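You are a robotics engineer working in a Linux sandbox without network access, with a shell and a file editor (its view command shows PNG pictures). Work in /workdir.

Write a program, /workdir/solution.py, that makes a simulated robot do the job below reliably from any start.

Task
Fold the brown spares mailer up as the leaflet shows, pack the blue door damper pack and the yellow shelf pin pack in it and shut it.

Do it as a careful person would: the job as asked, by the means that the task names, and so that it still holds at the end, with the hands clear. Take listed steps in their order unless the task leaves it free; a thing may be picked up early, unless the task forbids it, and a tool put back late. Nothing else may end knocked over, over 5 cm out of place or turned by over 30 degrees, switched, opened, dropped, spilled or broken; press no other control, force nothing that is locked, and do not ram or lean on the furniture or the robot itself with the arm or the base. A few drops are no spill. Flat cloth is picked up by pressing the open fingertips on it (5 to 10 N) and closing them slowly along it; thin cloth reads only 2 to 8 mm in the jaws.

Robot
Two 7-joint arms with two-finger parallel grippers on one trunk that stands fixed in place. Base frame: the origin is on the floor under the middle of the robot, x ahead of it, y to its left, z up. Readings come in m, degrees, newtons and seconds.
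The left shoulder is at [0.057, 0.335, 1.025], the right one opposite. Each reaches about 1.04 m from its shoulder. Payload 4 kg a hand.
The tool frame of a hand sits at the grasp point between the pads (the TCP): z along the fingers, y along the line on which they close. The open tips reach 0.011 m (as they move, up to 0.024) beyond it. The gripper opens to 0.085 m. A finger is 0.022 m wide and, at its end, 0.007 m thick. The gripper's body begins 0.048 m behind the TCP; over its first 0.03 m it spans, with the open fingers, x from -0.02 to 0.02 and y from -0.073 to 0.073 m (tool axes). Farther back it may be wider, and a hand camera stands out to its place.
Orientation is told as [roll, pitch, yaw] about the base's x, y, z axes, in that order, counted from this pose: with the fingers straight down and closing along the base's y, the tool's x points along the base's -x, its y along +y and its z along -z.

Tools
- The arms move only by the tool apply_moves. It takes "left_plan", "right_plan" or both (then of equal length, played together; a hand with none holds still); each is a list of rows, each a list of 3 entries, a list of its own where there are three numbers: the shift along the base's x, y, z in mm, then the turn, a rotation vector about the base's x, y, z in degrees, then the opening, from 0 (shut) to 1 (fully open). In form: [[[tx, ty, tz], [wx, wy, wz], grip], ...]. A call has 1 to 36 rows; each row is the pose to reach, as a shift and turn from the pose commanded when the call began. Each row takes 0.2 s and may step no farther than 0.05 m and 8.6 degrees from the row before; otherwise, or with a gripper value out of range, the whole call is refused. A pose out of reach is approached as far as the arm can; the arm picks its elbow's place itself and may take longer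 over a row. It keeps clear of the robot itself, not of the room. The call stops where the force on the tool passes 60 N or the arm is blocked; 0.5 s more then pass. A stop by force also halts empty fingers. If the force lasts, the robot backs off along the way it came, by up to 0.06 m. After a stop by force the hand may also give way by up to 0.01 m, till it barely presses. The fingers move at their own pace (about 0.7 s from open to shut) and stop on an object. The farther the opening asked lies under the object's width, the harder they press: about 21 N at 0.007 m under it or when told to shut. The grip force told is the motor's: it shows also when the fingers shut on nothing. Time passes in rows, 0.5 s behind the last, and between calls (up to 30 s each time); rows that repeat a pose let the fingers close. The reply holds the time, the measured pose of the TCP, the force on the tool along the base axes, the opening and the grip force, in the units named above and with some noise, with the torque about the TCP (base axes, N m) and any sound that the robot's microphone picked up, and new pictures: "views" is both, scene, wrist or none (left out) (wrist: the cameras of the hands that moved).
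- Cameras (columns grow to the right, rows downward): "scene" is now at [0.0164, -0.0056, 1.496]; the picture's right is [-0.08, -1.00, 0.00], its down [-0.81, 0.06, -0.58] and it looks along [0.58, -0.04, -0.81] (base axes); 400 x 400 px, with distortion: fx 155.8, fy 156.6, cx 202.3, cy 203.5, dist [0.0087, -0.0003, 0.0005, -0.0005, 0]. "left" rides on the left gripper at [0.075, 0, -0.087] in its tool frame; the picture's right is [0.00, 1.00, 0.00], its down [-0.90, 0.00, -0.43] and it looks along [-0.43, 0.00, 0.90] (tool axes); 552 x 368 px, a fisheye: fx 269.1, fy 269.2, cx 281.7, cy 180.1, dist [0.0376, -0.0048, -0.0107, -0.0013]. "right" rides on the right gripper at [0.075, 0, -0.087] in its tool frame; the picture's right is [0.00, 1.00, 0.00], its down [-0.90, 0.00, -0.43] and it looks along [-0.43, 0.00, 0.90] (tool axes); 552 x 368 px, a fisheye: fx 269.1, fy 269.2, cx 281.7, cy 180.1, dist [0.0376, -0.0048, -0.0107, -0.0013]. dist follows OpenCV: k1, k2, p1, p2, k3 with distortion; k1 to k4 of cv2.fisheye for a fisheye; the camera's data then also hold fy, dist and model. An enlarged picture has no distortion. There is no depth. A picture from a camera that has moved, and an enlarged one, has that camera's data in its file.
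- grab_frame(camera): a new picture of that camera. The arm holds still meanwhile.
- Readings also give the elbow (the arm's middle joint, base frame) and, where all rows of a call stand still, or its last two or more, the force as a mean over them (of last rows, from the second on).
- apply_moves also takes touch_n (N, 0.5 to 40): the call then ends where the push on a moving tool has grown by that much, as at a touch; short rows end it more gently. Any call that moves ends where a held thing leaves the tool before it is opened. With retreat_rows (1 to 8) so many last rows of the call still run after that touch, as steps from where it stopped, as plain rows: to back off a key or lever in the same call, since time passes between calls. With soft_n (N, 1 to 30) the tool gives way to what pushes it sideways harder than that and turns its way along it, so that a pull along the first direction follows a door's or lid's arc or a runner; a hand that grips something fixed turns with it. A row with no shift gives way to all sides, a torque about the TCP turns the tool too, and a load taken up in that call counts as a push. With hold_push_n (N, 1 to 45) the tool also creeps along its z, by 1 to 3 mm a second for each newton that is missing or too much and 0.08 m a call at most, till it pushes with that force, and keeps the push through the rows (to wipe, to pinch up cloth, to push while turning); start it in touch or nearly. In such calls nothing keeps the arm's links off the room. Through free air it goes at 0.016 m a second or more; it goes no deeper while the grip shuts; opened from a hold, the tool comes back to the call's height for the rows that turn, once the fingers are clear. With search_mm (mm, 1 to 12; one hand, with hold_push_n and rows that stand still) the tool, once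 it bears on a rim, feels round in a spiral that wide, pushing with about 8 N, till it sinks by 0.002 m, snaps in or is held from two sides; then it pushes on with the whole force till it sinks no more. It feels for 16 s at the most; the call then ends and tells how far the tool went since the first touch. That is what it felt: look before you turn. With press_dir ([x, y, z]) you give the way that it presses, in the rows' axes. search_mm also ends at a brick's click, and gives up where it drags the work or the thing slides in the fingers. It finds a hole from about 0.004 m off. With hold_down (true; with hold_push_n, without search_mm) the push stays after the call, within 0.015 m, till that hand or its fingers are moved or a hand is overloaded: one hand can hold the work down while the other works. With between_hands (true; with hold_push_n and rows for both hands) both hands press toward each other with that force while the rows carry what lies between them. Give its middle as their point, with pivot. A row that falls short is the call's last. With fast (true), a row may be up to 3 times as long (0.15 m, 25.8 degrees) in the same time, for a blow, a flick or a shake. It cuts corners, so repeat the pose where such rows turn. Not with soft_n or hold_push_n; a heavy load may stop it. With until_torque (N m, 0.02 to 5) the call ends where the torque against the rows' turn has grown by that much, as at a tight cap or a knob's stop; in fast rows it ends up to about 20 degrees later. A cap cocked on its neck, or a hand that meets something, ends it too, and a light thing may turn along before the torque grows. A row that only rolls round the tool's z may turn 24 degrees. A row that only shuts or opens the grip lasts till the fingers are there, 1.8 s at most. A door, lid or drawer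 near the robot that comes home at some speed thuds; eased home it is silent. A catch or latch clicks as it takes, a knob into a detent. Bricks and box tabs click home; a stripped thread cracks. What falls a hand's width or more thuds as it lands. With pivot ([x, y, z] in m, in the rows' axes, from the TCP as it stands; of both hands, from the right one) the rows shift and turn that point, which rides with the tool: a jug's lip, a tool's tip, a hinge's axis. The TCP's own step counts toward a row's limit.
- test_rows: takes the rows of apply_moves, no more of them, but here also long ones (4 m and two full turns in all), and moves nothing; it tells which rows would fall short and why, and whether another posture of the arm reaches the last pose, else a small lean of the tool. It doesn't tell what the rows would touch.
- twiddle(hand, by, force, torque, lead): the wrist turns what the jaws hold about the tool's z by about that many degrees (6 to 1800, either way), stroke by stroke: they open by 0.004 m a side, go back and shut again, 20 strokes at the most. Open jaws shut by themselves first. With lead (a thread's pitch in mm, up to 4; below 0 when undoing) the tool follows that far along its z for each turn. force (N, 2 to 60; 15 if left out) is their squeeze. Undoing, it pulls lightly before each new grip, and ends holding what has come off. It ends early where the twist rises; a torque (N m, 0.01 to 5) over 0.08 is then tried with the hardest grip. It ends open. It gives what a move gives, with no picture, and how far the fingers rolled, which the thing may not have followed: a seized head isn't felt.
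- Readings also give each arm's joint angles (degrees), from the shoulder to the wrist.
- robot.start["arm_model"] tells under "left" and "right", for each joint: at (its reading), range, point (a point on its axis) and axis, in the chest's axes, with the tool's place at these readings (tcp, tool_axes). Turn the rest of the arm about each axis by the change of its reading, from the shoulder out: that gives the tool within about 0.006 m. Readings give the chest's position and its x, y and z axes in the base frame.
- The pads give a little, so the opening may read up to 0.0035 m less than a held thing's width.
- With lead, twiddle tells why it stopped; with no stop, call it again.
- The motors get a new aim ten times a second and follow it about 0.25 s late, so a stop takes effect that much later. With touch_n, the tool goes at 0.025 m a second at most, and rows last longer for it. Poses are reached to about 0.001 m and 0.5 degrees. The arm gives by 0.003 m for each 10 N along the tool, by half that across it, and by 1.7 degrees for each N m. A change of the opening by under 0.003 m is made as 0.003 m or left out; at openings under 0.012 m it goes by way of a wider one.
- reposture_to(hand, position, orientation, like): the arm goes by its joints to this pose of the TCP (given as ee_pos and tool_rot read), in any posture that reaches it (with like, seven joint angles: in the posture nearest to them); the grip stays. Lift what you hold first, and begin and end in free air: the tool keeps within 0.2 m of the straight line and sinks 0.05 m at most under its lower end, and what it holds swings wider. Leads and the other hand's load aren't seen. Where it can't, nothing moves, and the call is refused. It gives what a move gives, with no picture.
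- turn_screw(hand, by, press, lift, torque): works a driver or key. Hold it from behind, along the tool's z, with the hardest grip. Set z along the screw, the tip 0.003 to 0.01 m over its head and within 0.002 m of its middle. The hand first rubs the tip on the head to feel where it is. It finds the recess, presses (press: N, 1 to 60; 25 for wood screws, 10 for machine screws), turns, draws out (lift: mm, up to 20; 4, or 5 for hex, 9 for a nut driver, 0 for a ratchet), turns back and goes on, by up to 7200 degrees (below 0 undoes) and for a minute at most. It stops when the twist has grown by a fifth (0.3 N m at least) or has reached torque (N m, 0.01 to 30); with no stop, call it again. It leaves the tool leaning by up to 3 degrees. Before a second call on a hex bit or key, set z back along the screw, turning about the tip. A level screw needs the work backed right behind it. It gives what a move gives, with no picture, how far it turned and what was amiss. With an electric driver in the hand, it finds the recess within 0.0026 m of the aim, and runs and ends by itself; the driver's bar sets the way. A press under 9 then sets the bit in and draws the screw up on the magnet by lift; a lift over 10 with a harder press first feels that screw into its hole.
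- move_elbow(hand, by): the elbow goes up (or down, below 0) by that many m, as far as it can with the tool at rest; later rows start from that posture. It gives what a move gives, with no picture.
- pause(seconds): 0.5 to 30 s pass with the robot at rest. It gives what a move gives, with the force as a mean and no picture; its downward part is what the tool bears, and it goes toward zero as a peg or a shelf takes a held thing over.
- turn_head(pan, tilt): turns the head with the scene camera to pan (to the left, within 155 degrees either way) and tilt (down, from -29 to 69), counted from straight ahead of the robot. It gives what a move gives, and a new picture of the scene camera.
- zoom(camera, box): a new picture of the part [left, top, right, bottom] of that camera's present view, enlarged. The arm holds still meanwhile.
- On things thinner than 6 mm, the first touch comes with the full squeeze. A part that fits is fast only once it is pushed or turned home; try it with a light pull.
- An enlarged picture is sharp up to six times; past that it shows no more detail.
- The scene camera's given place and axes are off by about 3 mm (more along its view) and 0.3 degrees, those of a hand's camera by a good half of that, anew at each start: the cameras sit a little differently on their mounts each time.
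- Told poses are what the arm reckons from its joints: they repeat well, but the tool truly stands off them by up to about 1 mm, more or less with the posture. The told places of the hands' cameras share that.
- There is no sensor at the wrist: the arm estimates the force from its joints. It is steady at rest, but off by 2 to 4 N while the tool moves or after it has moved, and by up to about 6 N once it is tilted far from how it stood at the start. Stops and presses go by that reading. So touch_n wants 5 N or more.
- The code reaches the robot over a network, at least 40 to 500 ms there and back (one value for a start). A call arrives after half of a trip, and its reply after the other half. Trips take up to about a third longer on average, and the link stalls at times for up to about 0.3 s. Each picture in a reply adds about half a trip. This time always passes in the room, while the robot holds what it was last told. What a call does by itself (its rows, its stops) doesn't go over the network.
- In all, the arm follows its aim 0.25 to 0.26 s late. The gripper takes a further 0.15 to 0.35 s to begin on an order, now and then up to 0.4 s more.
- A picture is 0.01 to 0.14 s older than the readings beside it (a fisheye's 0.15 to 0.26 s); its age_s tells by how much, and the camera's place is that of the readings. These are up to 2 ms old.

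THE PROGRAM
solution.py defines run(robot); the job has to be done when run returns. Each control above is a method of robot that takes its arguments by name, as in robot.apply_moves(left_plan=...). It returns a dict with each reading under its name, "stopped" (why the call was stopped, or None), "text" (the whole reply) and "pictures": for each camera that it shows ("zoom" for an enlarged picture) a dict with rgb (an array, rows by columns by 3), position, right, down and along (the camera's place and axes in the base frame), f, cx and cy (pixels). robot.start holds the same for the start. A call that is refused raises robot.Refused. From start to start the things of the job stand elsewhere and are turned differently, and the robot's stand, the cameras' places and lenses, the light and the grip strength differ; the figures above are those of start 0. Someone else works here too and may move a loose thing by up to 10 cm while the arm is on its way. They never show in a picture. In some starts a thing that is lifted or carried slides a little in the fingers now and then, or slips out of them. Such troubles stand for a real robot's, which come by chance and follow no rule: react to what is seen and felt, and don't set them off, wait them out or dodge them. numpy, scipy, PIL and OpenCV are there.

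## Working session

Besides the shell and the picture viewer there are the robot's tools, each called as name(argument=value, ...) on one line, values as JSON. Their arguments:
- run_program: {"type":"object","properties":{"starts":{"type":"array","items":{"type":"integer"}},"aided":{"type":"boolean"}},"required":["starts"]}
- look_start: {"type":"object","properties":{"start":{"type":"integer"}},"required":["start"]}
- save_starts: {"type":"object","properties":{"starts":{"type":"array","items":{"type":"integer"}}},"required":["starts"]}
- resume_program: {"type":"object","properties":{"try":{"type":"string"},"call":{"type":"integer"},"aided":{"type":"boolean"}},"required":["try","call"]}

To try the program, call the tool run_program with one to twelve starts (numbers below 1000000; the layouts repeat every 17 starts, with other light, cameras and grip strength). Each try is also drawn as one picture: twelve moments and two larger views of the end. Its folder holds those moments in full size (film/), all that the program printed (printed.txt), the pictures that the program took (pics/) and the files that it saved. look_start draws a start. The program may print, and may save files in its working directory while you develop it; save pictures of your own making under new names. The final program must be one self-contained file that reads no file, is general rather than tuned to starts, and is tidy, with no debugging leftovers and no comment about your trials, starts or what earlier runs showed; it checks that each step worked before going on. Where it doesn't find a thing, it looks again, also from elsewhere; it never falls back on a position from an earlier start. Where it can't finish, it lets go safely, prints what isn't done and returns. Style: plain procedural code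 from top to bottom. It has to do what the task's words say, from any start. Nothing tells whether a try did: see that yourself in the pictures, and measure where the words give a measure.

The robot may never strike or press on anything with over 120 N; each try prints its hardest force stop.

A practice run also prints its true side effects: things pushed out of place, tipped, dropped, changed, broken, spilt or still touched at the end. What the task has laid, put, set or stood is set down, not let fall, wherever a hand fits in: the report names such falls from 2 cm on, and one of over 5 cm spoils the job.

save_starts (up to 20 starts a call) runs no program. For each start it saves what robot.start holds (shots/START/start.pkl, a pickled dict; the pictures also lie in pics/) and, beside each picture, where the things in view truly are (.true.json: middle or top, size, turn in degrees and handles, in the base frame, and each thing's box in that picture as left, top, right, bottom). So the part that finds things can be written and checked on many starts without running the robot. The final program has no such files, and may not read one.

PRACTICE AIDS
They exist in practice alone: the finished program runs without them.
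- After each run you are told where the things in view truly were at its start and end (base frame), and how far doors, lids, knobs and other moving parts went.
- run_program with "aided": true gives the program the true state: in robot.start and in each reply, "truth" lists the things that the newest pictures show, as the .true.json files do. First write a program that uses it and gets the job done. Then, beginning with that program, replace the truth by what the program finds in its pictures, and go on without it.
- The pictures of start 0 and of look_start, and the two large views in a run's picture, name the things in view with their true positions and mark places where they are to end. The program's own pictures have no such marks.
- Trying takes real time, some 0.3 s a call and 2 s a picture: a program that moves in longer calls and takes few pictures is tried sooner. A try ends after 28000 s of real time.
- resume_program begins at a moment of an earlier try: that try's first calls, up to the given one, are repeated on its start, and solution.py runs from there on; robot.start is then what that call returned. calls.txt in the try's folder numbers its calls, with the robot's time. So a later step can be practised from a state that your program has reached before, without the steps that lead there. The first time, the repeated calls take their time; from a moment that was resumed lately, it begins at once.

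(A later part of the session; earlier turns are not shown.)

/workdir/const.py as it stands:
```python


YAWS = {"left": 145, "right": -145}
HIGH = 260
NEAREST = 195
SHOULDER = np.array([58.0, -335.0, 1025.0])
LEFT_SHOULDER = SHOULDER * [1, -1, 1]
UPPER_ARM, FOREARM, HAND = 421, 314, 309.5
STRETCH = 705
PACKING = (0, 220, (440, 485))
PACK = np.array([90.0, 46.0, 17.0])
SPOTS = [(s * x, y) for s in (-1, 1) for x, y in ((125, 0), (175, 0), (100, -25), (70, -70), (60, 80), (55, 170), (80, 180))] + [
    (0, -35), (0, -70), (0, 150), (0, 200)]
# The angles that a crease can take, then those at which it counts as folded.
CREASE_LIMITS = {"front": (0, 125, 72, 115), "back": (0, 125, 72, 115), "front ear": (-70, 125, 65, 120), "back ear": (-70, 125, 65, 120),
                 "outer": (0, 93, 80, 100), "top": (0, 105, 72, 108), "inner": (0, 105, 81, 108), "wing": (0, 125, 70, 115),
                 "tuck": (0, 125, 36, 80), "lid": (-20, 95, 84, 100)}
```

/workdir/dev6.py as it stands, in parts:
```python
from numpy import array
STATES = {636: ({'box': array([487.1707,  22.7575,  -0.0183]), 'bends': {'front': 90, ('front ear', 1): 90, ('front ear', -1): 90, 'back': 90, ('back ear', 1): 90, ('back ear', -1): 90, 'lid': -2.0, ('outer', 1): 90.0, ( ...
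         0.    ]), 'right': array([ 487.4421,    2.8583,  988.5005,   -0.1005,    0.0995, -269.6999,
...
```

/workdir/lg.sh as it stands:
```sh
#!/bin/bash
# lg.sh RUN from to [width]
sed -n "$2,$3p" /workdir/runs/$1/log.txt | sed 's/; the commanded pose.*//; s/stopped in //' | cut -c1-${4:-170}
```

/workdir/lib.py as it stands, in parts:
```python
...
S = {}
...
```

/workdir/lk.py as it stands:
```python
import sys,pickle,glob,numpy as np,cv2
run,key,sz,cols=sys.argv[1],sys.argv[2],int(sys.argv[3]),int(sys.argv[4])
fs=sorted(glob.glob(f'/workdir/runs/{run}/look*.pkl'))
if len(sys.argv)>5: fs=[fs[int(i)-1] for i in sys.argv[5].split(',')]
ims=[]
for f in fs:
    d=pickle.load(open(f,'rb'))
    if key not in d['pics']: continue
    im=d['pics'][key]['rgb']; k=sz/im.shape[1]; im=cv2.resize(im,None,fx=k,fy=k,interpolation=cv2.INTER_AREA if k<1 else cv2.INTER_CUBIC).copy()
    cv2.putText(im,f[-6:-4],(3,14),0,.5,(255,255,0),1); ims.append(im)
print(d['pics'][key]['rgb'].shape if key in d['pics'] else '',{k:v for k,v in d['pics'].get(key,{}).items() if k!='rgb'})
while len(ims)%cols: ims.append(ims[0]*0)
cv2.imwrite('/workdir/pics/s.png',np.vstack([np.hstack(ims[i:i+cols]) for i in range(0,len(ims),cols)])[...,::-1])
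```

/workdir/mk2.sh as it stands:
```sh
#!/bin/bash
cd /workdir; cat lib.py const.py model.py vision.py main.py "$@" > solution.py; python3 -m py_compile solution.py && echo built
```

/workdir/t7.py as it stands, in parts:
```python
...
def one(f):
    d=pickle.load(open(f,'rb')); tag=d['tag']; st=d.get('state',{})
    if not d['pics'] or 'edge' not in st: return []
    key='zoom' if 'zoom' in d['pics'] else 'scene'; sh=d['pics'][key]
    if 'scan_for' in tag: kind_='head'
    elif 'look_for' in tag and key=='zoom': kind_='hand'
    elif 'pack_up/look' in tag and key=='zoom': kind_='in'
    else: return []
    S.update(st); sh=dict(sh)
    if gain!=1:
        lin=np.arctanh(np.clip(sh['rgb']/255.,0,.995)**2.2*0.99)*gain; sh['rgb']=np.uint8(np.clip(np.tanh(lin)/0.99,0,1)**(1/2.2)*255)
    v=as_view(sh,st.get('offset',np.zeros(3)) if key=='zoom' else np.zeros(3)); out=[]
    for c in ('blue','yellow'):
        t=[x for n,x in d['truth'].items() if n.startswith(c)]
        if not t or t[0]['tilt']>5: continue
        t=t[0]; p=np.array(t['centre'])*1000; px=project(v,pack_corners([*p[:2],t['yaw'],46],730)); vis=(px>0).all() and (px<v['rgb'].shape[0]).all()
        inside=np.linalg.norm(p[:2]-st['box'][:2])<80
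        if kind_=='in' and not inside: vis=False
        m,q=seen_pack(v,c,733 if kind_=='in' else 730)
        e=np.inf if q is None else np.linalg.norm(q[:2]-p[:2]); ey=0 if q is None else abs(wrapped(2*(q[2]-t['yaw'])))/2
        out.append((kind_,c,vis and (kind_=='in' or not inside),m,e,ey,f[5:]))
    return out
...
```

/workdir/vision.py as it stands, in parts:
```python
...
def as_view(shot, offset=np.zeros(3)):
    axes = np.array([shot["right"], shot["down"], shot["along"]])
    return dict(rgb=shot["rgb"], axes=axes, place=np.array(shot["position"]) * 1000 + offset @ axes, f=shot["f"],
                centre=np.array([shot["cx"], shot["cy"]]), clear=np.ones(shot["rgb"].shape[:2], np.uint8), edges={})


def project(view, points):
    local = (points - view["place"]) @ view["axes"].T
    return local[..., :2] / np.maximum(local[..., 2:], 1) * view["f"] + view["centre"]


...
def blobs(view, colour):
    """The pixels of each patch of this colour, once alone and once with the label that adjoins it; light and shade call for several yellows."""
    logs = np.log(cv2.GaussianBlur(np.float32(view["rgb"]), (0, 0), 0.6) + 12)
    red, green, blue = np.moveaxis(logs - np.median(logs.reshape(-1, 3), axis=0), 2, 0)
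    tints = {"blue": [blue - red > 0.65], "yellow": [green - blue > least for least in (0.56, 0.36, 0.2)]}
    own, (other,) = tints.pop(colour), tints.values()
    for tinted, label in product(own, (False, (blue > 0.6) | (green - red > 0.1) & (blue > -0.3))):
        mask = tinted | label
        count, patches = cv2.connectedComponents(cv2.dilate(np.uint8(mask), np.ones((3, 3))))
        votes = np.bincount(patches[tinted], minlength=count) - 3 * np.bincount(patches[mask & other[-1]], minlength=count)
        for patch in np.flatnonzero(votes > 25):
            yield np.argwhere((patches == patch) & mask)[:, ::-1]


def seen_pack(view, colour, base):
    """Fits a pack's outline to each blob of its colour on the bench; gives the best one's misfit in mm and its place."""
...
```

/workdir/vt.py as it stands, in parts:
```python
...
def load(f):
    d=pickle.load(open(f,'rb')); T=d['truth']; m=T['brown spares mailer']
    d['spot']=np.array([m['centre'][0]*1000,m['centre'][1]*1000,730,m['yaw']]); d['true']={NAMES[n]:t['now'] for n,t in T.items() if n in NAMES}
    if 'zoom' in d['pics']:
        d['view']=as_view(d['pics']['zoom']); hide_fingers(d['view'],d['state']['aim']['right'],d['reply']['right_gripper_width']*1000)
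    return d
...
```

```bash
cd /workdir && cp vision.py vision_b.py && sed -i 's/\[green - blue > least for least in (0.56, 0.36, 0.2)\]/[1.25 * green - blue > least for least in (0.5, 0.32, 0.18)]/' vision_b.py && for g in 2.2 1 0.5; do echo gain $g; python3 t7.py vision_b.py $g; done
```

```text
gain 2.2
head blue 31 missed 0 misfit p50/p90/max 1.1 1.7 2.1 err 6.9 14.2 17.4 yaw 0.7 2.0 5.0
head yellow 39 missed 0 misfit p50/p90/max 0.7 3.7 5.6 err 5.9 9.7 18.3 yaw 0.8 2.1 6.9
hand blue 48 missed 0 misfit p50/p90/max 0.3 0.7 1.0 err 0.9 2.3 4.3 yaw 0.2 0.7 0.9
hand yellow 86 missed 2 misfit p50/p90/max 0.4 0.5 1.2 err 1.2 2.3 4.2 yaw 0.4 0.8 1.4
     043s52#11(m4.9,e21) 043s52#13(m5.4,e19)
in blue 100 missed 0 misfit p50/p90/max 0.8 1.2 2.6 err 1.6 2.7 4.5 yaw 0.3 0.6 1.6
in yellow 23 missed 0 misfit p50/p90/max 0.5 0.6 1.1 err 1.3 2.1 4.9 yaw 1.2 1.7 2.0
gain 1
head blue 31 missed 0 misfit p50/p90/max 1.0 1.4 1.7 err 6.8 14.1 17.8 yaw 0.7 2.1 2.6
head yellow 39 missed 0 misfit p50/p90/max 0.7 1.1 2.4 err 6.7 10.3 18.3 yaw 0.8 2.0 3.9
hand blue 48 missed 0 misfit p50/p90/max 0.4 0.6 1.0 err 0.9 2.2 4.4 yaw 0.2 0.6 0.8
hand yellow 86 missed 0 misfit p50/p90/max 0.4 0.6 0.7 err 1.1 2.4 4.2 yaw 0.4 0.8 1.2
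in blue 100 missed 0 misfit p50/p90/max 0.8 1.2 2.6 err 1.6 2.9 4.6 yaw 0.3 0.6 1.1
in yellow 23 missed 0 misfit p50/p90/max 0.5 0.7 1.1 err 1.2 2.2 5.1 yaw 1.0 1.5 1.9
gain 0.5
head blue 31 missed 0 misfit p50/p90/max 1.0 1.4 1.7 err 6.8 14.1 17.8 yaw 0.6 2.1 2.6
head yellow 39 missed 0 misfit p50/p90/max 0.8 1.1 1.7 err 7.0 10.3 18.7 yaw 0.8 2.0 3.7
hand blue 48 missed 0 misfit p50/p90/max 0.4 0.6 1.1 err 0.9 2.2 4.4 yaw 0.2 0.7 1.1
hand yellow 86 missed 0 misfit p50/p90/max 0.4 0.6 0.8 err 1.1 2.4 4.3 yaw 0.4 0.8 1.2
in blue 100 missed 0 misfit p50/p90/max 0.9 1.3 2.9 err 1.7 2.9 4.6 yaw 0.3 0.6 1.1
in yellow 23 missed 0 misfit p50/p90/max 0.5 0.7 1.2 err 1.3 2.4 5.1 yaw 0.9 1.3 1.4
```

```bash
cd /workdir && cp vision_b.py vision.py && ./mk2.sh dev2.py dev3.py dev6.py
```

```text
built
```

resume_program(try="041_start52", call=240, aided=true)

```text
start 52: the program ran to its end; ended at 1034 s after 135 calls; force stops 0; side effects: damper pack was dropped, not set down; blue door damper pack was let fall 7 cm into its place; yellow shelf pin pack was let fall 4 cm into its place; picture: runs/044_start52/film.png
truly, at the start (base frame, m): brown spares mailer middle [0.53, 0.033, 0.731], turned -71.0 degrees; blue door damper pack middle [0.833, -0.117, 0.738], turned 18.0 degrees; brown spares mailer inside top [0.534, 0.035, 0.733], turned -71.0 degrees; yellow shelf pin pack middle [0.846, 0.063, 0.738], turned 117.0 degrees; mailer leaflet middle [0.55, 0.333, 0.987], turned 0.0 degrees; brown spares mailer right front ear middle [0.488, -0.103, 0.731], turned to -0.0 degrees (shut 90.0, open 0.0); brown spares mailer left inner wall middle [0.469, 0.211, 0.731], turned to 0.0 degrees (shut 90.0, open 0.0); brown spares mailer right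 inner wall middle [0.592, -0.144, 0.731], turned to 0.0 degrees (shut 90.0, open 0.0); brown spares mailer left wall top middle [0.479, 0.181, 0.731], turned to 0.0 degrees (shut 90.0, open 0.0); brown spares mailer left front ear middle [0.413, 0.114, 0.731], turned to -0.0 degrees (shut 90.0, open 0.0); brown spares mailer left outer wall middle [0.49, 0.15, 0.731], turned to -0.0 degrees (shut 90.0, open 0.0); brown spares mailer right wall top middle [0.582, -0.114, 0.731], turned to 0.0 degrees (shut 90.0, open 0.0); brown spares mailer right outer wall middle [0.571, -0.083, 0.731], turned to -0.0 degrees (shut 90.0, open 0.0); brown spares mailer left back ear middle [0.573, 0.17, 0.731], turned to 0.0 degrees (shut 90.0, open 0.0); brown spares mailer front wall middle [0.449, 0.005, 0.731], turned to 0.0 degrees (shut 90.0, open 0.0); brown spares mailer right back ear middle [0.648, -0.047, 0.731], turned to 0.0 degrees (shut 90.0, open 0.0)
truly, at the end (base frame, m): brown spares mailer middle [0.495, 0.007, 0.731], turned -6.0 degrees; mailer leaflet middle [0.55, 0.333, 0.987], turned 0.0 degrees; brown spares mailer lid middle [0.495, 0.007, 0.797], turned to 82.2 degrees (shut 90.0, open 0.0); brown spares mailer left wall top middle [0.406, 0.016, 0.79], turned to 93.8 degrees (shut 90.0, open 0.0); brown spares mailer tuck flap middle [0.49, -0.047, 0.777], turned to 96.6 degrees (shut 90.0, open 0.0); brown spares mailer right wall top middle [0.585, -0.003, 0.79], turned to 93.6 degrees (shut 90.0, open 0.0); brown spares mailer left lid wing middle [0.414, 0.013, 0.775], turned to 89.7 degrees (shut 90.0, open 0.0); brown spares mailer right lid wing middle [0.577, -0.005, 0.775], turned to 88.7 degrees (shut 90.0, open 0.0); brown spares mailer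 front wall middle [0.489, -0.05, 0.761], turned to 89.7 degrees (shut 90.0, open 0.0); brown spares mailer back wall middle [0.501, 0.062, 0.761], turned to 91.3 degrees (shut 90.0, open 0.0); brown spares mailer left inner wall middle [0.41, 0.016, 0.761], turned to 85.5 degrees (shut 90.0, open 0.0); brown spares mailer left outer wall middle [0.402, 0.017, 0.761], turned to 89.6 degrees (shut 90.0, open 0.0); brown spares mailer left front ear middle [0.402, -0.015, 0.76], turned to 89.5 degrees (shut 90.0, open 0.0); brown spares mailer right inner wall middle [0.581, -0.003, 0.761], turned to 85.7 degrees (shut 90.0, open 0.0); brown spares mailer right outer wall middle [0.588, -0.003, 0.761], turned to 89.6 degrees (shut 90.0, open 0.0); brown spares mailer right front ear middle [0.582, -0.034, 0.76], turned to 89.5 degrees (shut 90.0, open 0.0)
truly, parts that move: brown spares mailer right front ear turns from 90 (shut) to 0 (open) degrees: -0 at the start, -0 to 89.5 on the way, 89.5 at the end; brown spares mailer left inner wall turns from 90 (shut) to 0 (open) degrees: 0 at the start, 0 to 85.5 on the way, 85.5 at the end; brown spares mailer right inner wall turns from 90 (shut) to 0 (open) degrees: 0 at the start, 0 to 86.1 on the way, 85.7 at the end; brown spares mailer left wall top turns from 90 (shut) to 0 (open) degrees: 0 at the start, 0 to 93.9 on the way, 93.8 at the end; brown spares mailer left front ear turns from 90 (shut) to 0 (open) degrees: -0 at the start, -0 to 91 on the way, 89.5 at the end; brown spares mailer left outer wall turns from 90 (shut) to 0 (open) degrees: -0 at the start, -0 to 90.5 on the way, 89.6 at the end; brown spares mailer right wall top turns from 90 (shut) to 0 (open) degrees: 0 at the start, 0 to 93.7 on the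 way, 93.6 at the end; brown spares mailer right outer wall turns from 90 (shut) to 0 (open) degrees: -0 at the start, -0 to 89.6 on the way, 89.6 at the end
STAGE blue (-18, -7, 82)
Backing off: the blue pack is not in the fingers
STAGE yellow (40, -21, 82)
Backing off: the yellow pack is not in the fingers
Backing off: a finger came down on something
Backing off: a finger came down on something
Backing off: a finger came down on something
Stopped: the card does not stay folded. Not done: shutting the lid
```

resume_program(try="041_start53", call=270, aided=true)

```text
start 53: the program ran to its end; ended at 973 s after 103 calls; force stops 0; side effects: blue door damper pack was let fall 4 cm into its place; picture: runs/045_start53/film.png
truly, at the start (base frame, m): brown spares mailer middle [0.623, 0.029, 0.731], turned 96.0 degrees; blue door damper pack middle [0.779, -0.162, 0.738], turned 175.0 degrees; brown spares mailer inside top [0.619, 0.028, 0.733], turned 96.0 degrees; yellow shelf pin pack middle [0.853, 0.042, 0.738], turned -100.0 degrees; mailer leaflet middle [0.611, 0.286, 0.987], turned -1.0 degrees; brown spares mailer left inner wall middle [0.642, -0.158, 0.731], turned to 0.0 degrees (shut 90.0, open 0.0); brown spares mailer left wall top middle [0.638, -0.126, 0.731], turned to 0.0 degrees (shut 90.0, open 0.0); brown spares mailer right back ear middle [0.527, 0.135, 0.731], turned to 0.0 degrees (shut 90.0, open 0.0); brown spares mailer left back ear middle [0.55, -0.094, 0.731], turned to 0.0 degrees (shut 90.0, open 0.0); brown spares mailer right lid wing middle [0.442, 0.115, 0.731], turned to 0.0 degrees (shut 90.0, open 0.0); brown spares mailer right outer wall middle [0.61, 0.151, 0.731], turned to -0.0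 degrees (shut 90.0, open 0.0); brown spares mailer right wall top middle [0.607, 0.184, 0.731], turned to 0.0 degrees (shut 90.0, open 0.0); brown spares mailer left outer wall middle [0.635, -0.093, 0.731], turned to -0.0 degrees (shut 90.0, open 0.0); brown spares mailer right inner wall middle [0.604, 0.216, 0.731], turned to 0.0 degrees (shut 90.0, open 0.0); brown spares mailer left lid wing middle [0.463, -0.092, 0.731], turned to 0.0 degrees (shut 90.0, open 0.0); brown spares mailer back wall middle [0.537, 0.02, 0.731], turned to -0.0 degrees (shut 90.0, open 0.0)
truly, at the end (base frame, m): brown spares mailer middle [0.468, -0.024, 0.731], turned 0.0 degrees; blue door damper pack middle [0.499, -0.03, 0.741], turned -90.0 degrees; brown spares mailer inside top [0.468, -0.02, 0.733], turned 0.0 degrees; yellow shelf pin pack middle [0.554, -0.073, 0.8], turned -91.0 degrees; brown spares mailer tuck flap middle [0.468, 0.02, 0.918], turned to 48.5 degrees (shut 90.0, open 0.0); brown spares mailer left lid wing middle [0.386, 0.014, 0.847], turned to 89.6 degrees (shut 90.0, open 0.0); brown spares mailer lid middle [0.468, 0.036, 0.845], turned to -2.5 degrees (shut 90.0, open 0.0); brown spares mailer right lid wing middle [0.551, 0.015, 0.847], turned to 86.0 degrees (shut 90.0, open 0.0); brown spares mailer left wall top middle [0.378, -0.024, 0.79], turned to 93.9 degrees (shut 90.0, open 0.0); brown spares mailer back wall middle [0.468, 0.033, 0.761], turned to 89.5 degrees (shut 90.0, open 0.0); brown spares mailer left back ear middle [0.378, 0.008, 0.76], turned to 89.5 degrees (shut 90.0, open 0.0); mailer leaflet middle [0.611, 0.286, 0.987], turned -1.0 degrees; brown spares mailer left inner wall middle [0.382, -0.024, 0.761], turned to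 85.4 degrees (shut 90.0, open 0.0); brown spares mailer left outer wall middle [0.375, -0.024, 0.761], turned to 89.5 degrees (shut 90.0, open 0.0); brown spares mailer right wall top middle [0.558, -0.023, 0.79], turned to 94.2 degrees (shut 90.0, open 0.0); brown spares mailer left front ear middle [0.378, -0.056, 0.76], turned to 89.5 degrees (shut 90.0, open 0.0)
truly, parts that move: brown spares mailer left inner wall turns from 90 (shut) to 0 (open) degrees: 0 at the start, 0 to 108.7 on the way, 85.4 at the end; brown spares mailer left wall top turns from 90 (shut) to 0 (open) degrees: 0 at the start, -0.4 to 99.5 on the way, 93.9 at the end; brown spares mailer right back ear turns from 90 (shut) to 0 (open) degrees: 0 at the start, -77.3 to 158.7 on the way, 89.5 at the end; brown spares mailer left back ear turns from 90 (shut) to 0 (open) degrees: 0 at the start, -77.3 to 169.7 on the way, 89.5 at the end; brown spares mailer right lid wing turns from 90 (shut) to 0 (open) degrees: 0 at the start, -0.1 to 166.5 on the way, 86 at the end; brown spares mailer right outer wall turns from 90 (shut) to 0 (open) degrees: -0 at the start, -0 to 90.4 on the way, 89.6 at the end; brown spares mailer right wall top turns from 90 (shut) to 0 (open) degrees: 0 at the start, -0.4 to 99.5 on the way, 94.2 at the end; brown spares mailer left outer wall turns from 90 (shut) to 0 (open) degrees: -0 at the start, -0 to 90.4 on the way, 89.5 at the end
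STAGE blue (30, -24, 82)
Backing off: the blue pack is not in the fingers
Backing off: a finger came down on something
Backing off: a finger came down on something
Backing off: a finger came down on something
STAGE yellow (90, -50, 82)
Backing off: the yellow pack is not in the fingers
Stopped: the yellow pack is not seen clearly. Not done: packing the yellow pack, shutting the lid
```

```bash
cd /workdir; for r in 044_start52 045_start53; do echo == $r; grep "set_right\|put_in" runs/$r/log.txt | sed 's/; the commanded pose.*//; s/stopped in //; s/pack_up\///; s/(right hand).*//' | cut -c1-140 | tail -22; grep "is_packed" runs/$r/looks.txt | cut -c1-110 | tail -8; done; grep -h -B3 -A3 "left the tool" runs/040_start52/log.txt runs/040_start49/log.txt runs/039_start49/log.txt | grep "put_in" | cut -c1-210
```

```text
== 044_start52
26 725 set_right r[-18 -12 64] F[-1 0 0] w58  
27 728 set_right r[-18 -4 9] F[0 1 0] w58  
28 730 set_right r[-18 -5 12] F[0 1 -2] w45 b=([470,16,742],91,0) 
29 732 set_right r[-18 10 10] F[-1 1 -1] w45 b=([470,30,742],91,0) 
30 734 set_right/leave_pack r[-18 11 9] F[-1 1 -1] w54 b=([470,30,741],91,0) 
31 735 set_right/leave_pack r[-18 -2 52] F[0 1 -2] w54  
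32 737 set_right/leave_pack r[28 -4 57] F[-1 0 -1] w0  
33 740 set_right/leave_pack r[-5 10 11] F[-2 0 -2] w0 M=([480,22,731],1,0) b=([436,29,741],90,0) 
34 742 set_right/leave_pack r[ 0 -60 257] F[0 1 -2] w46  
47 784 put_in/put_in r[202 -93 30] F[-1 0 -1] w68  
48 785 put_in/put_in r[201 -93 6] F[-1 2 0] w68  
49 788 put_in/put_in r[201 -92 12] F[0 2 0] w45 y=([684,-67,739],118,0) 
50 793 put_in/put_in r[174 -91 42] F[-1 2 -2] w45 y=([654,-63,773],-44,15) 
51 797 put_in/put_in r[40 -21 82] F[0 2 -3] w45 y=([521,4,813],-89,1) 
52 799 put_in/put_in r[40 -20 82] F[-1 2 -2] w53 FW=90 y=([522,7,768],-89,40) 
53 800 put_in/put_in r[40 -21 84] F[-1 3 -2] w36  
74 861 set_right r[43 -12 65] F[-1 1 -2] w58 RFE=90 
75 864 set_right r[43 -7 27] F[-1 1 0] w58 M=([546,-106,731],0,0) b=([502,-97,741],89,0) y=([589,-114,741],-90,0) STOP row 11 
81 879 set_right r[43 -12 65] F[-1 0 -1] w58  
82 882 set_right r[44 -6 27] F[0 1 -1] w58 RWT=94 M=([553,-106,731],1,0) b=([508,-98,741],90,0) y=([595,-114,741],-89,0) STOP row 12 
88 897 set_right r[42 -10 65] F[-1 0 -2] w58  
89 900 set_right r[42 -6 28] F[-2 0 0] w58  STOP row 12 
73 852s #15 pack_up/is_packed/<genexpr> yellow m0.9 [ 587 -110   90   46] [-0.2  4.5  0. ]
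73 852s #15 pack_up/is_packed/<genexpr> yellow m2.6 [ 585 -111   90   46] [-2.4  2.6 -0.2]
80 871s #16 pack_up/is_packed/<genexpr> yellow m1.1 [ 593 -111   90   46] [-0.7  4.5 -0.5]
80 871s #16 pack_up/is_packed/<genexpr> yellow m2.8 [ 591 -113   90   46] [-3.3  2.3 -1.3]
87 889s #17 pack_up/is_packed/<genexpr> yellow m1.3 [ 599 -109   91   46] [-0.8  4.6  0.4]
87 889s #17 pack_up/is_packed/<genexpr> yellow m2.9 [ 597 -112   90   46] [-3.1  2.4 -0.5]
94 907s #18 pack_up/is_packed/<genexpr> yellow m1.2 [ 605 -111   92   46] [-0.3  4.4  0.1]
94 907s #18 pack_up/is_packed/<genexpr> yellow m2.8 [ 602 -113   92   46] [-2.6  2.3 -0.4]
== 045_start53
5 740 put_in/put_in r[320 -177 30] F[-1 -1 0] w68  
6 742 put_in/put_in r[320 -177 6] F[-2 -1 1] w68  
7 744 put_in/put_in r[319 -177 11] F[-1 0 0] w45 b=([795,-196,739],-143,0) 
8 748 put_in/put_in r[29 -24 82] F[1 0 0] w45 RBE=90 RFE=90 RIW=85 ROW=90 b=([502,-47,815],-89,0) 
9 750 put_in/put_in r[30 -23 82] F[0 0 1] w53 b=([502,-43,769],-90,42) 
10 752 put_in/put_in r[30 -25 84] F[0 1 1] w37  
31 807 set_right r[31 -11 64] F[-1 1 1] w58  
32 810 set_right r[32 -5 22] F[-1 -1 2] w58 M=([554,-147,731],1,0) b=([585,-155,741],-89,0) STOP row 13 
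38 823 set_right r[32 -11 65] F[0 0 0] w58  
39 827 set_right r[32 -6 23] F[-1 -1 1] w58 M=([555,-147,732],1,0) b=([586,-155,742],-89,0) STOP row 13 
45 840 set_right r[31 -10 64] F[0 0 0] w58  
46 843 set_right r[32 -6 23] F[-2 0 2] w58  STOP row 13 
68 906 put_in/put_in r[238 29 31] F[-2 1 0] w68  
69 908 put_in/put_in r[238 29 6] F[-1 1 1] w68  
70 910 put_in/put_in r[238 27 12] F[-1 0 2] w45 y=([707,6,739],-100,0) 
71 913 put_in/put_in r[90 -50 83] F[1 1 -1] w45 y=([558,-73,814],-90,0) 
72 915 put_in/put_in r[90 -49 82] F[-1 -1 0] w53 y=([557,-74,800],-89,3) 
73 917 put_in/put_in r[89 -51 84] F[0 0 -1] w36 y=([554,-73,800],-91,3) 
37 817s #9 pack_up/is_packed/<genexpr> blue m3.5 [ 585 -154   90   46] [-0.5  1.3 -0.5]
44 834s #10 pack_up/is_packed/<genexpr> blue m1.8 [ 587 -152   91   46] [0.6 3.  0.3]
44 834s #10 pack_up/is_packed/<genexpr> blue m3.5 [ 585 -154   90   46] [-1.   1.1 -0.5]
51 850s #11 pack_up/is_packed/<genexpr> blue m1.6 [ 588 -153   92   46] [0.9 3.4 0.6]
51 850s #11 pack_up/is_packed/<genexpr> blue m3.4 [ 586 -155   91   46] [-0.6  1.5 -0.5]
65 892s #14 pack_up/is_packed/<genexpr> yellow m3.6 [699   6  69  46] [ -7.8   0.1 -10.7]
65 892s #14 pack_up/is_packed/<genexpr> yellow m5.2 [688   2  67  46] [-18.5  -4.2 -13.1]
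78 924s #16 pack_up/is_packed/<genexpr> yellow m5.0 [566 -73  92  46] [12.   0.5  3.2]
314 856 pack_up/put_in r[201 -93 6] F[0 1 -2] w69  
315 858 pack_up/put_in r[200 -92 11] F[0 1 -2] w45 y=([682,-69,739],117,0) 
316 864 pack_up/put_in r[173 -92 42] F[-1 1 -2] w45 y=([652,-65,773],-45,16) 
317 867 pack_up/put_in r[72 -42 83] F[0 1 -1] w38 y=([603,-39,738],-89,0) STOP stopped in row 13 (right hand): the held thing left the tool; the commanded pose is now the measured one
304 836 pack_up/put_in r[236 73 5] F[1 0 2] w68  
305 838 pack_up/put_in r[234 72 11] F[0 0 -1] w45 y=([704,88,739],-149,0) 
306 844 pack_up/put_in r[197 -16 42] F[0 0 -1] w45 y=([662,-4,774],44,34) 
307 847 pack_up/put_in r[176 -66 41] F[0 1 0] w37 y=([651,-32,738],-28,0) STOP stopped in row 14 (right hand): the held thing left the tool; the commanded pose is now the measured one
255 735 pack_up/put_in r[258 48 6] F[2 -1 2] w68  
256 737 pack_up/put_in r[257 47 11] F[-1 -1 -1] w45 y=([724,67,739],-152,0) 
257 743 pack_up/put_in r[206 -29 35] F[2 -1 1] w45 y=([669,-12,766],39,33) 
258 746 pack_up/put_in r[181 -67 35] F[1 1 0] w37 y=([652,-34,738],-21,0) STOP stopped in row 12 (right hand): the held thing left the tool; the commanded pose is now the measured one
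```

```bash
cd /workdir && sed -n '/STAGE yellow/,/#15/p' runs/044_start52/looks.txt | cut -c1-120; sed -n '/STAGE blue/,/#9/p' runs/045_start53/looks.txt | cut -c1-120; ./lg.sh 044_start52 52 72 130 | grep -v "zoom\|turn_head"; python3 lk.py 044_start52 zoom 400 3 9,10,15 >/dev/null; cp pics/s.png pics/s1.png; python3 lk.py 045_start53 zoom 400 3 3,4,16 > /dev/null; python3 -c "
import cv2,numpy as np
cv2.imwrite('pics/s.png',np.vstack([cv2.imread('pics/s1.png'),cv2.imread('pics/s.png')]))"
```

```text
46 779s STAGE yellow (40, -21, 82)
58 808s #10 pack_up/look q0.73 [480  22 730   1] err [-0.   0.  -0.3  0.1] 
58 808s #10 pack_up/is_packed/<genexpr> yellow m4.7 [525  12  97  46] [3.4 5.2 5.8]
58 808s #10 pack_up/is_packed/<genexpr> yellow m6.0 [523  12  96  46] [1.1 4.6 5.3]
60 817s #11 _run_module_as_main/pack_up/look_f blue m6.2 [433  32  93  46] [-2.7  3.   2.7]
60 817s #11 _run_module_as_main/pack_up/look_f yellow m6.6 [508  11  38  46] [-14.1   3.9 -53.2]
63 823s #12 pack_up/look_for/scan_for_packs yellow m3.5 [537   5 121  17] [15.5 -1.7 29.8]
65 827s #13 _run_module_as_main/pack_up/look_f blue m4.9 [433  15  90  46] [ -2.9 -13.7   0. ]
65 827s #13 _run_module_as_main/pack_up/look_f yellow m2.0 [516   1  86  46] [-5.7 -6.1 -5.4]
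71 845s #14 pack_up/look q0.56 [ 544 -102  730    0] err [-1.   2.9 -0.3 -0.4] 
73 852s #15 pack_up/look q0.80 [ 544 -105  730    0] err [-0.8 -0.1 -0.3 -0.2] 
4 733s STAGE blue (30, -24, 82)
15 759s #3 pack_up/look q0.66 [472 -25 730   1] err [ 0.2 -1.1 -0.1 -0.3] 
15 759s #3 pack_up/is_packed/<genexpr> blue m5.9 [505 -38  95  46] [2.8 4.6 5.1]
20 772s #5 pack_up/look_for/scan_for_packs blue m3.1 [536 -43 126  46] [34.4 -0.1 36.2]
22 777s #6 _run_module_as_main/pack_up/look_f blue m2.4 [493 -52  80  46] [-8.6 -8.7 -9.5]
28 794s #7 pack_up/look q0.59 [ 554 -148  730    0] err [ 0.6 -0.8 -0.1  0.3] 
30 800s #8 pack_up/look q0.68 [ 554 -148  730    0] err [ 0.6 -0.8 -0.1  0.3] 
30 800s #8 pack_up/is_packed/<genexpr> blue m1.7 [ 585 -151   91   46] [ 0.6  3.6 -0.1]
30 800s #8 pack_up/is_packed/<genexpr> blue m3.5 [ 583 -153   90   46] [-0.9  1.8 -0.6]
37 817s #9 pack_up/look q0.69 [ 555 -148  730    0] err [ 1.  -1.4 -0.1 -0.6] 
52 799 pack_up/put_in/put_in r[40 -20 82] F[-1 2 -2] w53 FW=90 y=([522,7,768],-89,40) 
53 800 pack_up/put_in/put_in r[40 -21 84] F[-1 3 -2] w36  
54 803 pack_up/back_off l[-47 141 200] F[-1 -2 2] w26 r[40 -21 82] F[-1 2 -2] w49  
55 804 pack_up/back_off l[-47 140 271] F[1 -1 1] w26 r[41 -43 151] F[0 2 -3] w49  
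56 806 pack_up/back_off l[-47 140 259] F[-1 -1 2] w26 r[40 -43 260] F[0 1 -2] w49  
57 808 pack_up/look l[-47 141 199] F[-1 -1 3] w26 r[ 0 -20 264] F[0 1 -2] w0  
59 817 pack_up/look_for r[165 -107 232] F[-1 1 0] w68  
61 822 pack_up/look_for/clear_view r[-88 -448 327] F[-1 1 -1] w0  
62 823 pack_up/look_for/scan_for_packs/head_view l[-48 141 200] F[-1 -1 2] w26 r[-88 -448 320] F[-1 1 -1] w0  
64 827 pack_up/look_for r[41 -30 233] F[0 2 -2] w68  
66 834 pack_up/draw_near r[35 -22 36] F[-1 0 -2] w9 LFE=90 LIW=86 lid=-4 M=([480,21,731],1,0) y=([523,13,741],-89,0) 
67 836 pack_up/draw_near r[35 -21 22] F[-6 -5 23] w9 M=([481,21,731],1,0) 
68 840 pack_up/draw_near r[100 -142 22] F[-1 10 19] w7 BW=90 FW=89 M=([547,-96,731],0,0) b=([503,-88,741],89,0) y=([590,-105,741],
69 841 pack_up/draw_near r[ 93 -158 93] F[0 1 -4] w9 M=([545,-105,731],0,0) b=([500,-97,741],89,0) y=([587,-114,741],-90,0) 
70 845 pack_up/look l[-48 141 200] F[0 0 2] w26 r[-1 -18 259] F[-1 -1 -1] w0  
72 852 pack_up/look l[-116 263 200] F[-1 0 2] w26 r[ 0 -20 261] F[-1 2 -2] w0  
```

View /workdir/pics/s.png

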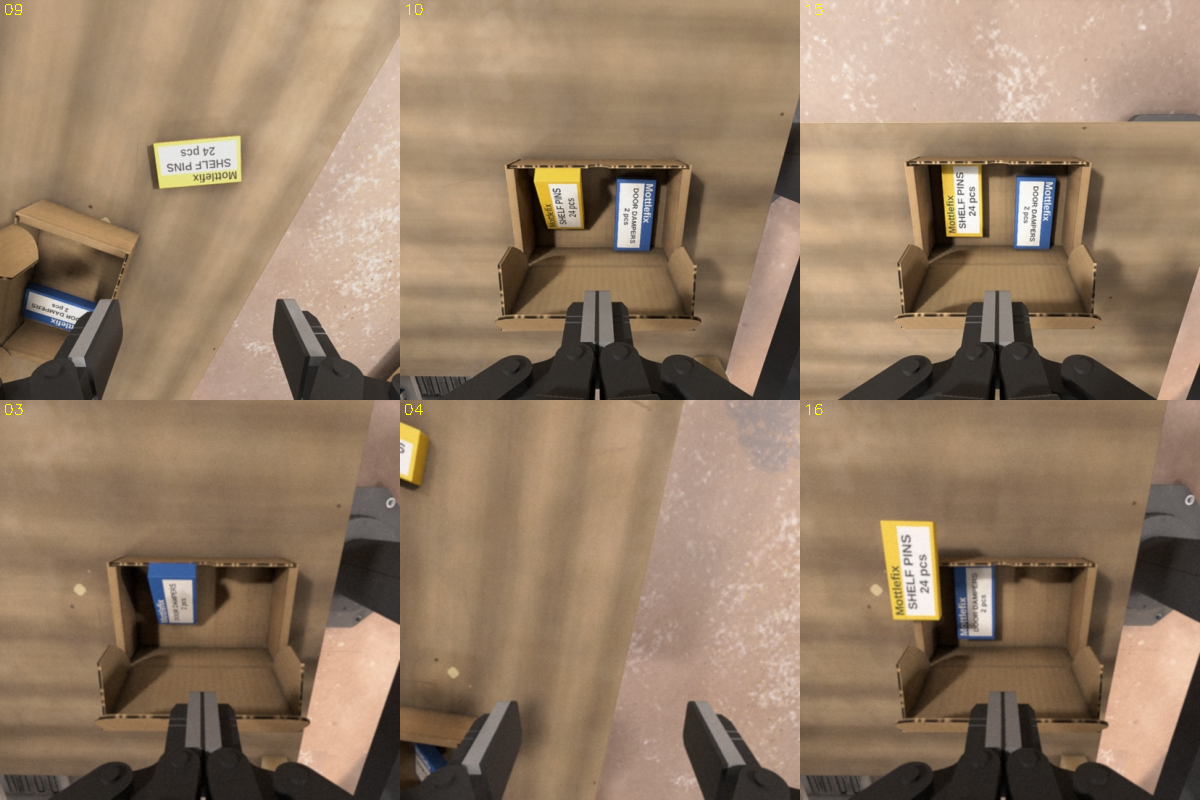

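```bash
cd /workdir && cat > t8.py <<'E'
# least misfit of false blobs
import pickle,sys,glob,numpy as np,cv2,os
cv2.setNumThreads(1)
from multiprocessing import Pool
exec(''.join(open(f).read() for f in ('lib.py','const.py','model.py','vision.py')))
_blobs=blobs
def blobs(view,colour):
    for p in _blobs(view,colour):
        if np.linalg.norm(p.mean(axis=0)-project(view,S['true']))>45*view['f']/np.linalg.norm(S['true']-view['place']): yield p
def one(f):
    d=pickle.load(open(f,'rb')); tag=d['tag']; st=d.get('state',{})
    if not d['pics'] or 'edge' not in st: return []
    key='zoom' if 'zoom' in d['pics'] else 'scene'; sh=d['pics'][key]
    if 'scan_for' in tag: k='head'
    elif 'look_for' in tag and key=='zoom': k='hand'
    elif key=='zoom' and st['bends'].get('tuck',0)>30 and st['bends']['lid']<30: k='in'
    else: return []
    S.update(st); v=as_view(sh,st.get('offset',np.zeros(3)) if key=='zoom' else np.zeros(3)); out=[]
    for c in ('blue','yellow'):
        t=[x for n,x in d['truth'].items() if n.startswith(c)]
        if not t: continue
        S['true']=np.array(t[0]['centre'])*1000
        m,q=seen_pack(v,c,733)
        if q is not None: out.append((k,c,round(m,1),np.round(q[:2]-(st['box'][:2] if k=='in' else [0,st['edge']])).astype(int).tolist(),int(q[3]),f[5:-4]))
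    return out
fs=[f for f in sorted(glob.glob('runs/0[34]*/look*.pkl')) if f[5:8]>='033']
with Pool(2) as P: R=[r for rs in P.map(one,fs,8) for r in rs]
for k in ('head','hand','in'):
    for c in ('blue','yellow'):
        a=sorted([r[2:] for r in R if r[:2]==(k,c)]); print(k,c,len(a),a[:5])
E
python3 t8.py | sed 's/np.float64//g'
```

```text
head blue 0 []
head yellow 45 [((5.0), [1021, 207], 46, '041_start43/look36'), ((5.0), [1021, 208], 46, '039_start43/look02'), ((5.0), [1022, 208], 46, '041_start43/look02'), ((5.0), [1022, 209], 46, '039_start40/look02'), ((5.0), [1036, 208], 46, '036_start26/look02')]
hand blue 0 []
hand yellow 80 [((4.5), [923, 203], 17, '041_start44/look22'), ((4.5), [924, 202], 17, '039_start44/look22'), ((4.5), [924, 203], 17, '042_start44/look02'), ((4.8), [920, 207], 17, '040_start52/look35'), ((4.8), [922, 207], 17, '041_start52/look28')]
in blue 1 [((15.5), [200, -109], 17, '036_start34/look29')]
in yellow 13 [((12.2), [84, -141], 17, '044_start52/look14'), ((17.4), [326, -74], 17, '036_start20/look45'), ((18.1), [213, -63], 17, '040_start49/look41'), ((18.1), [326, -71], 17, '036_start20/look39'), ((18.4), [326, -73], 17, '036_start20/look41')]
```

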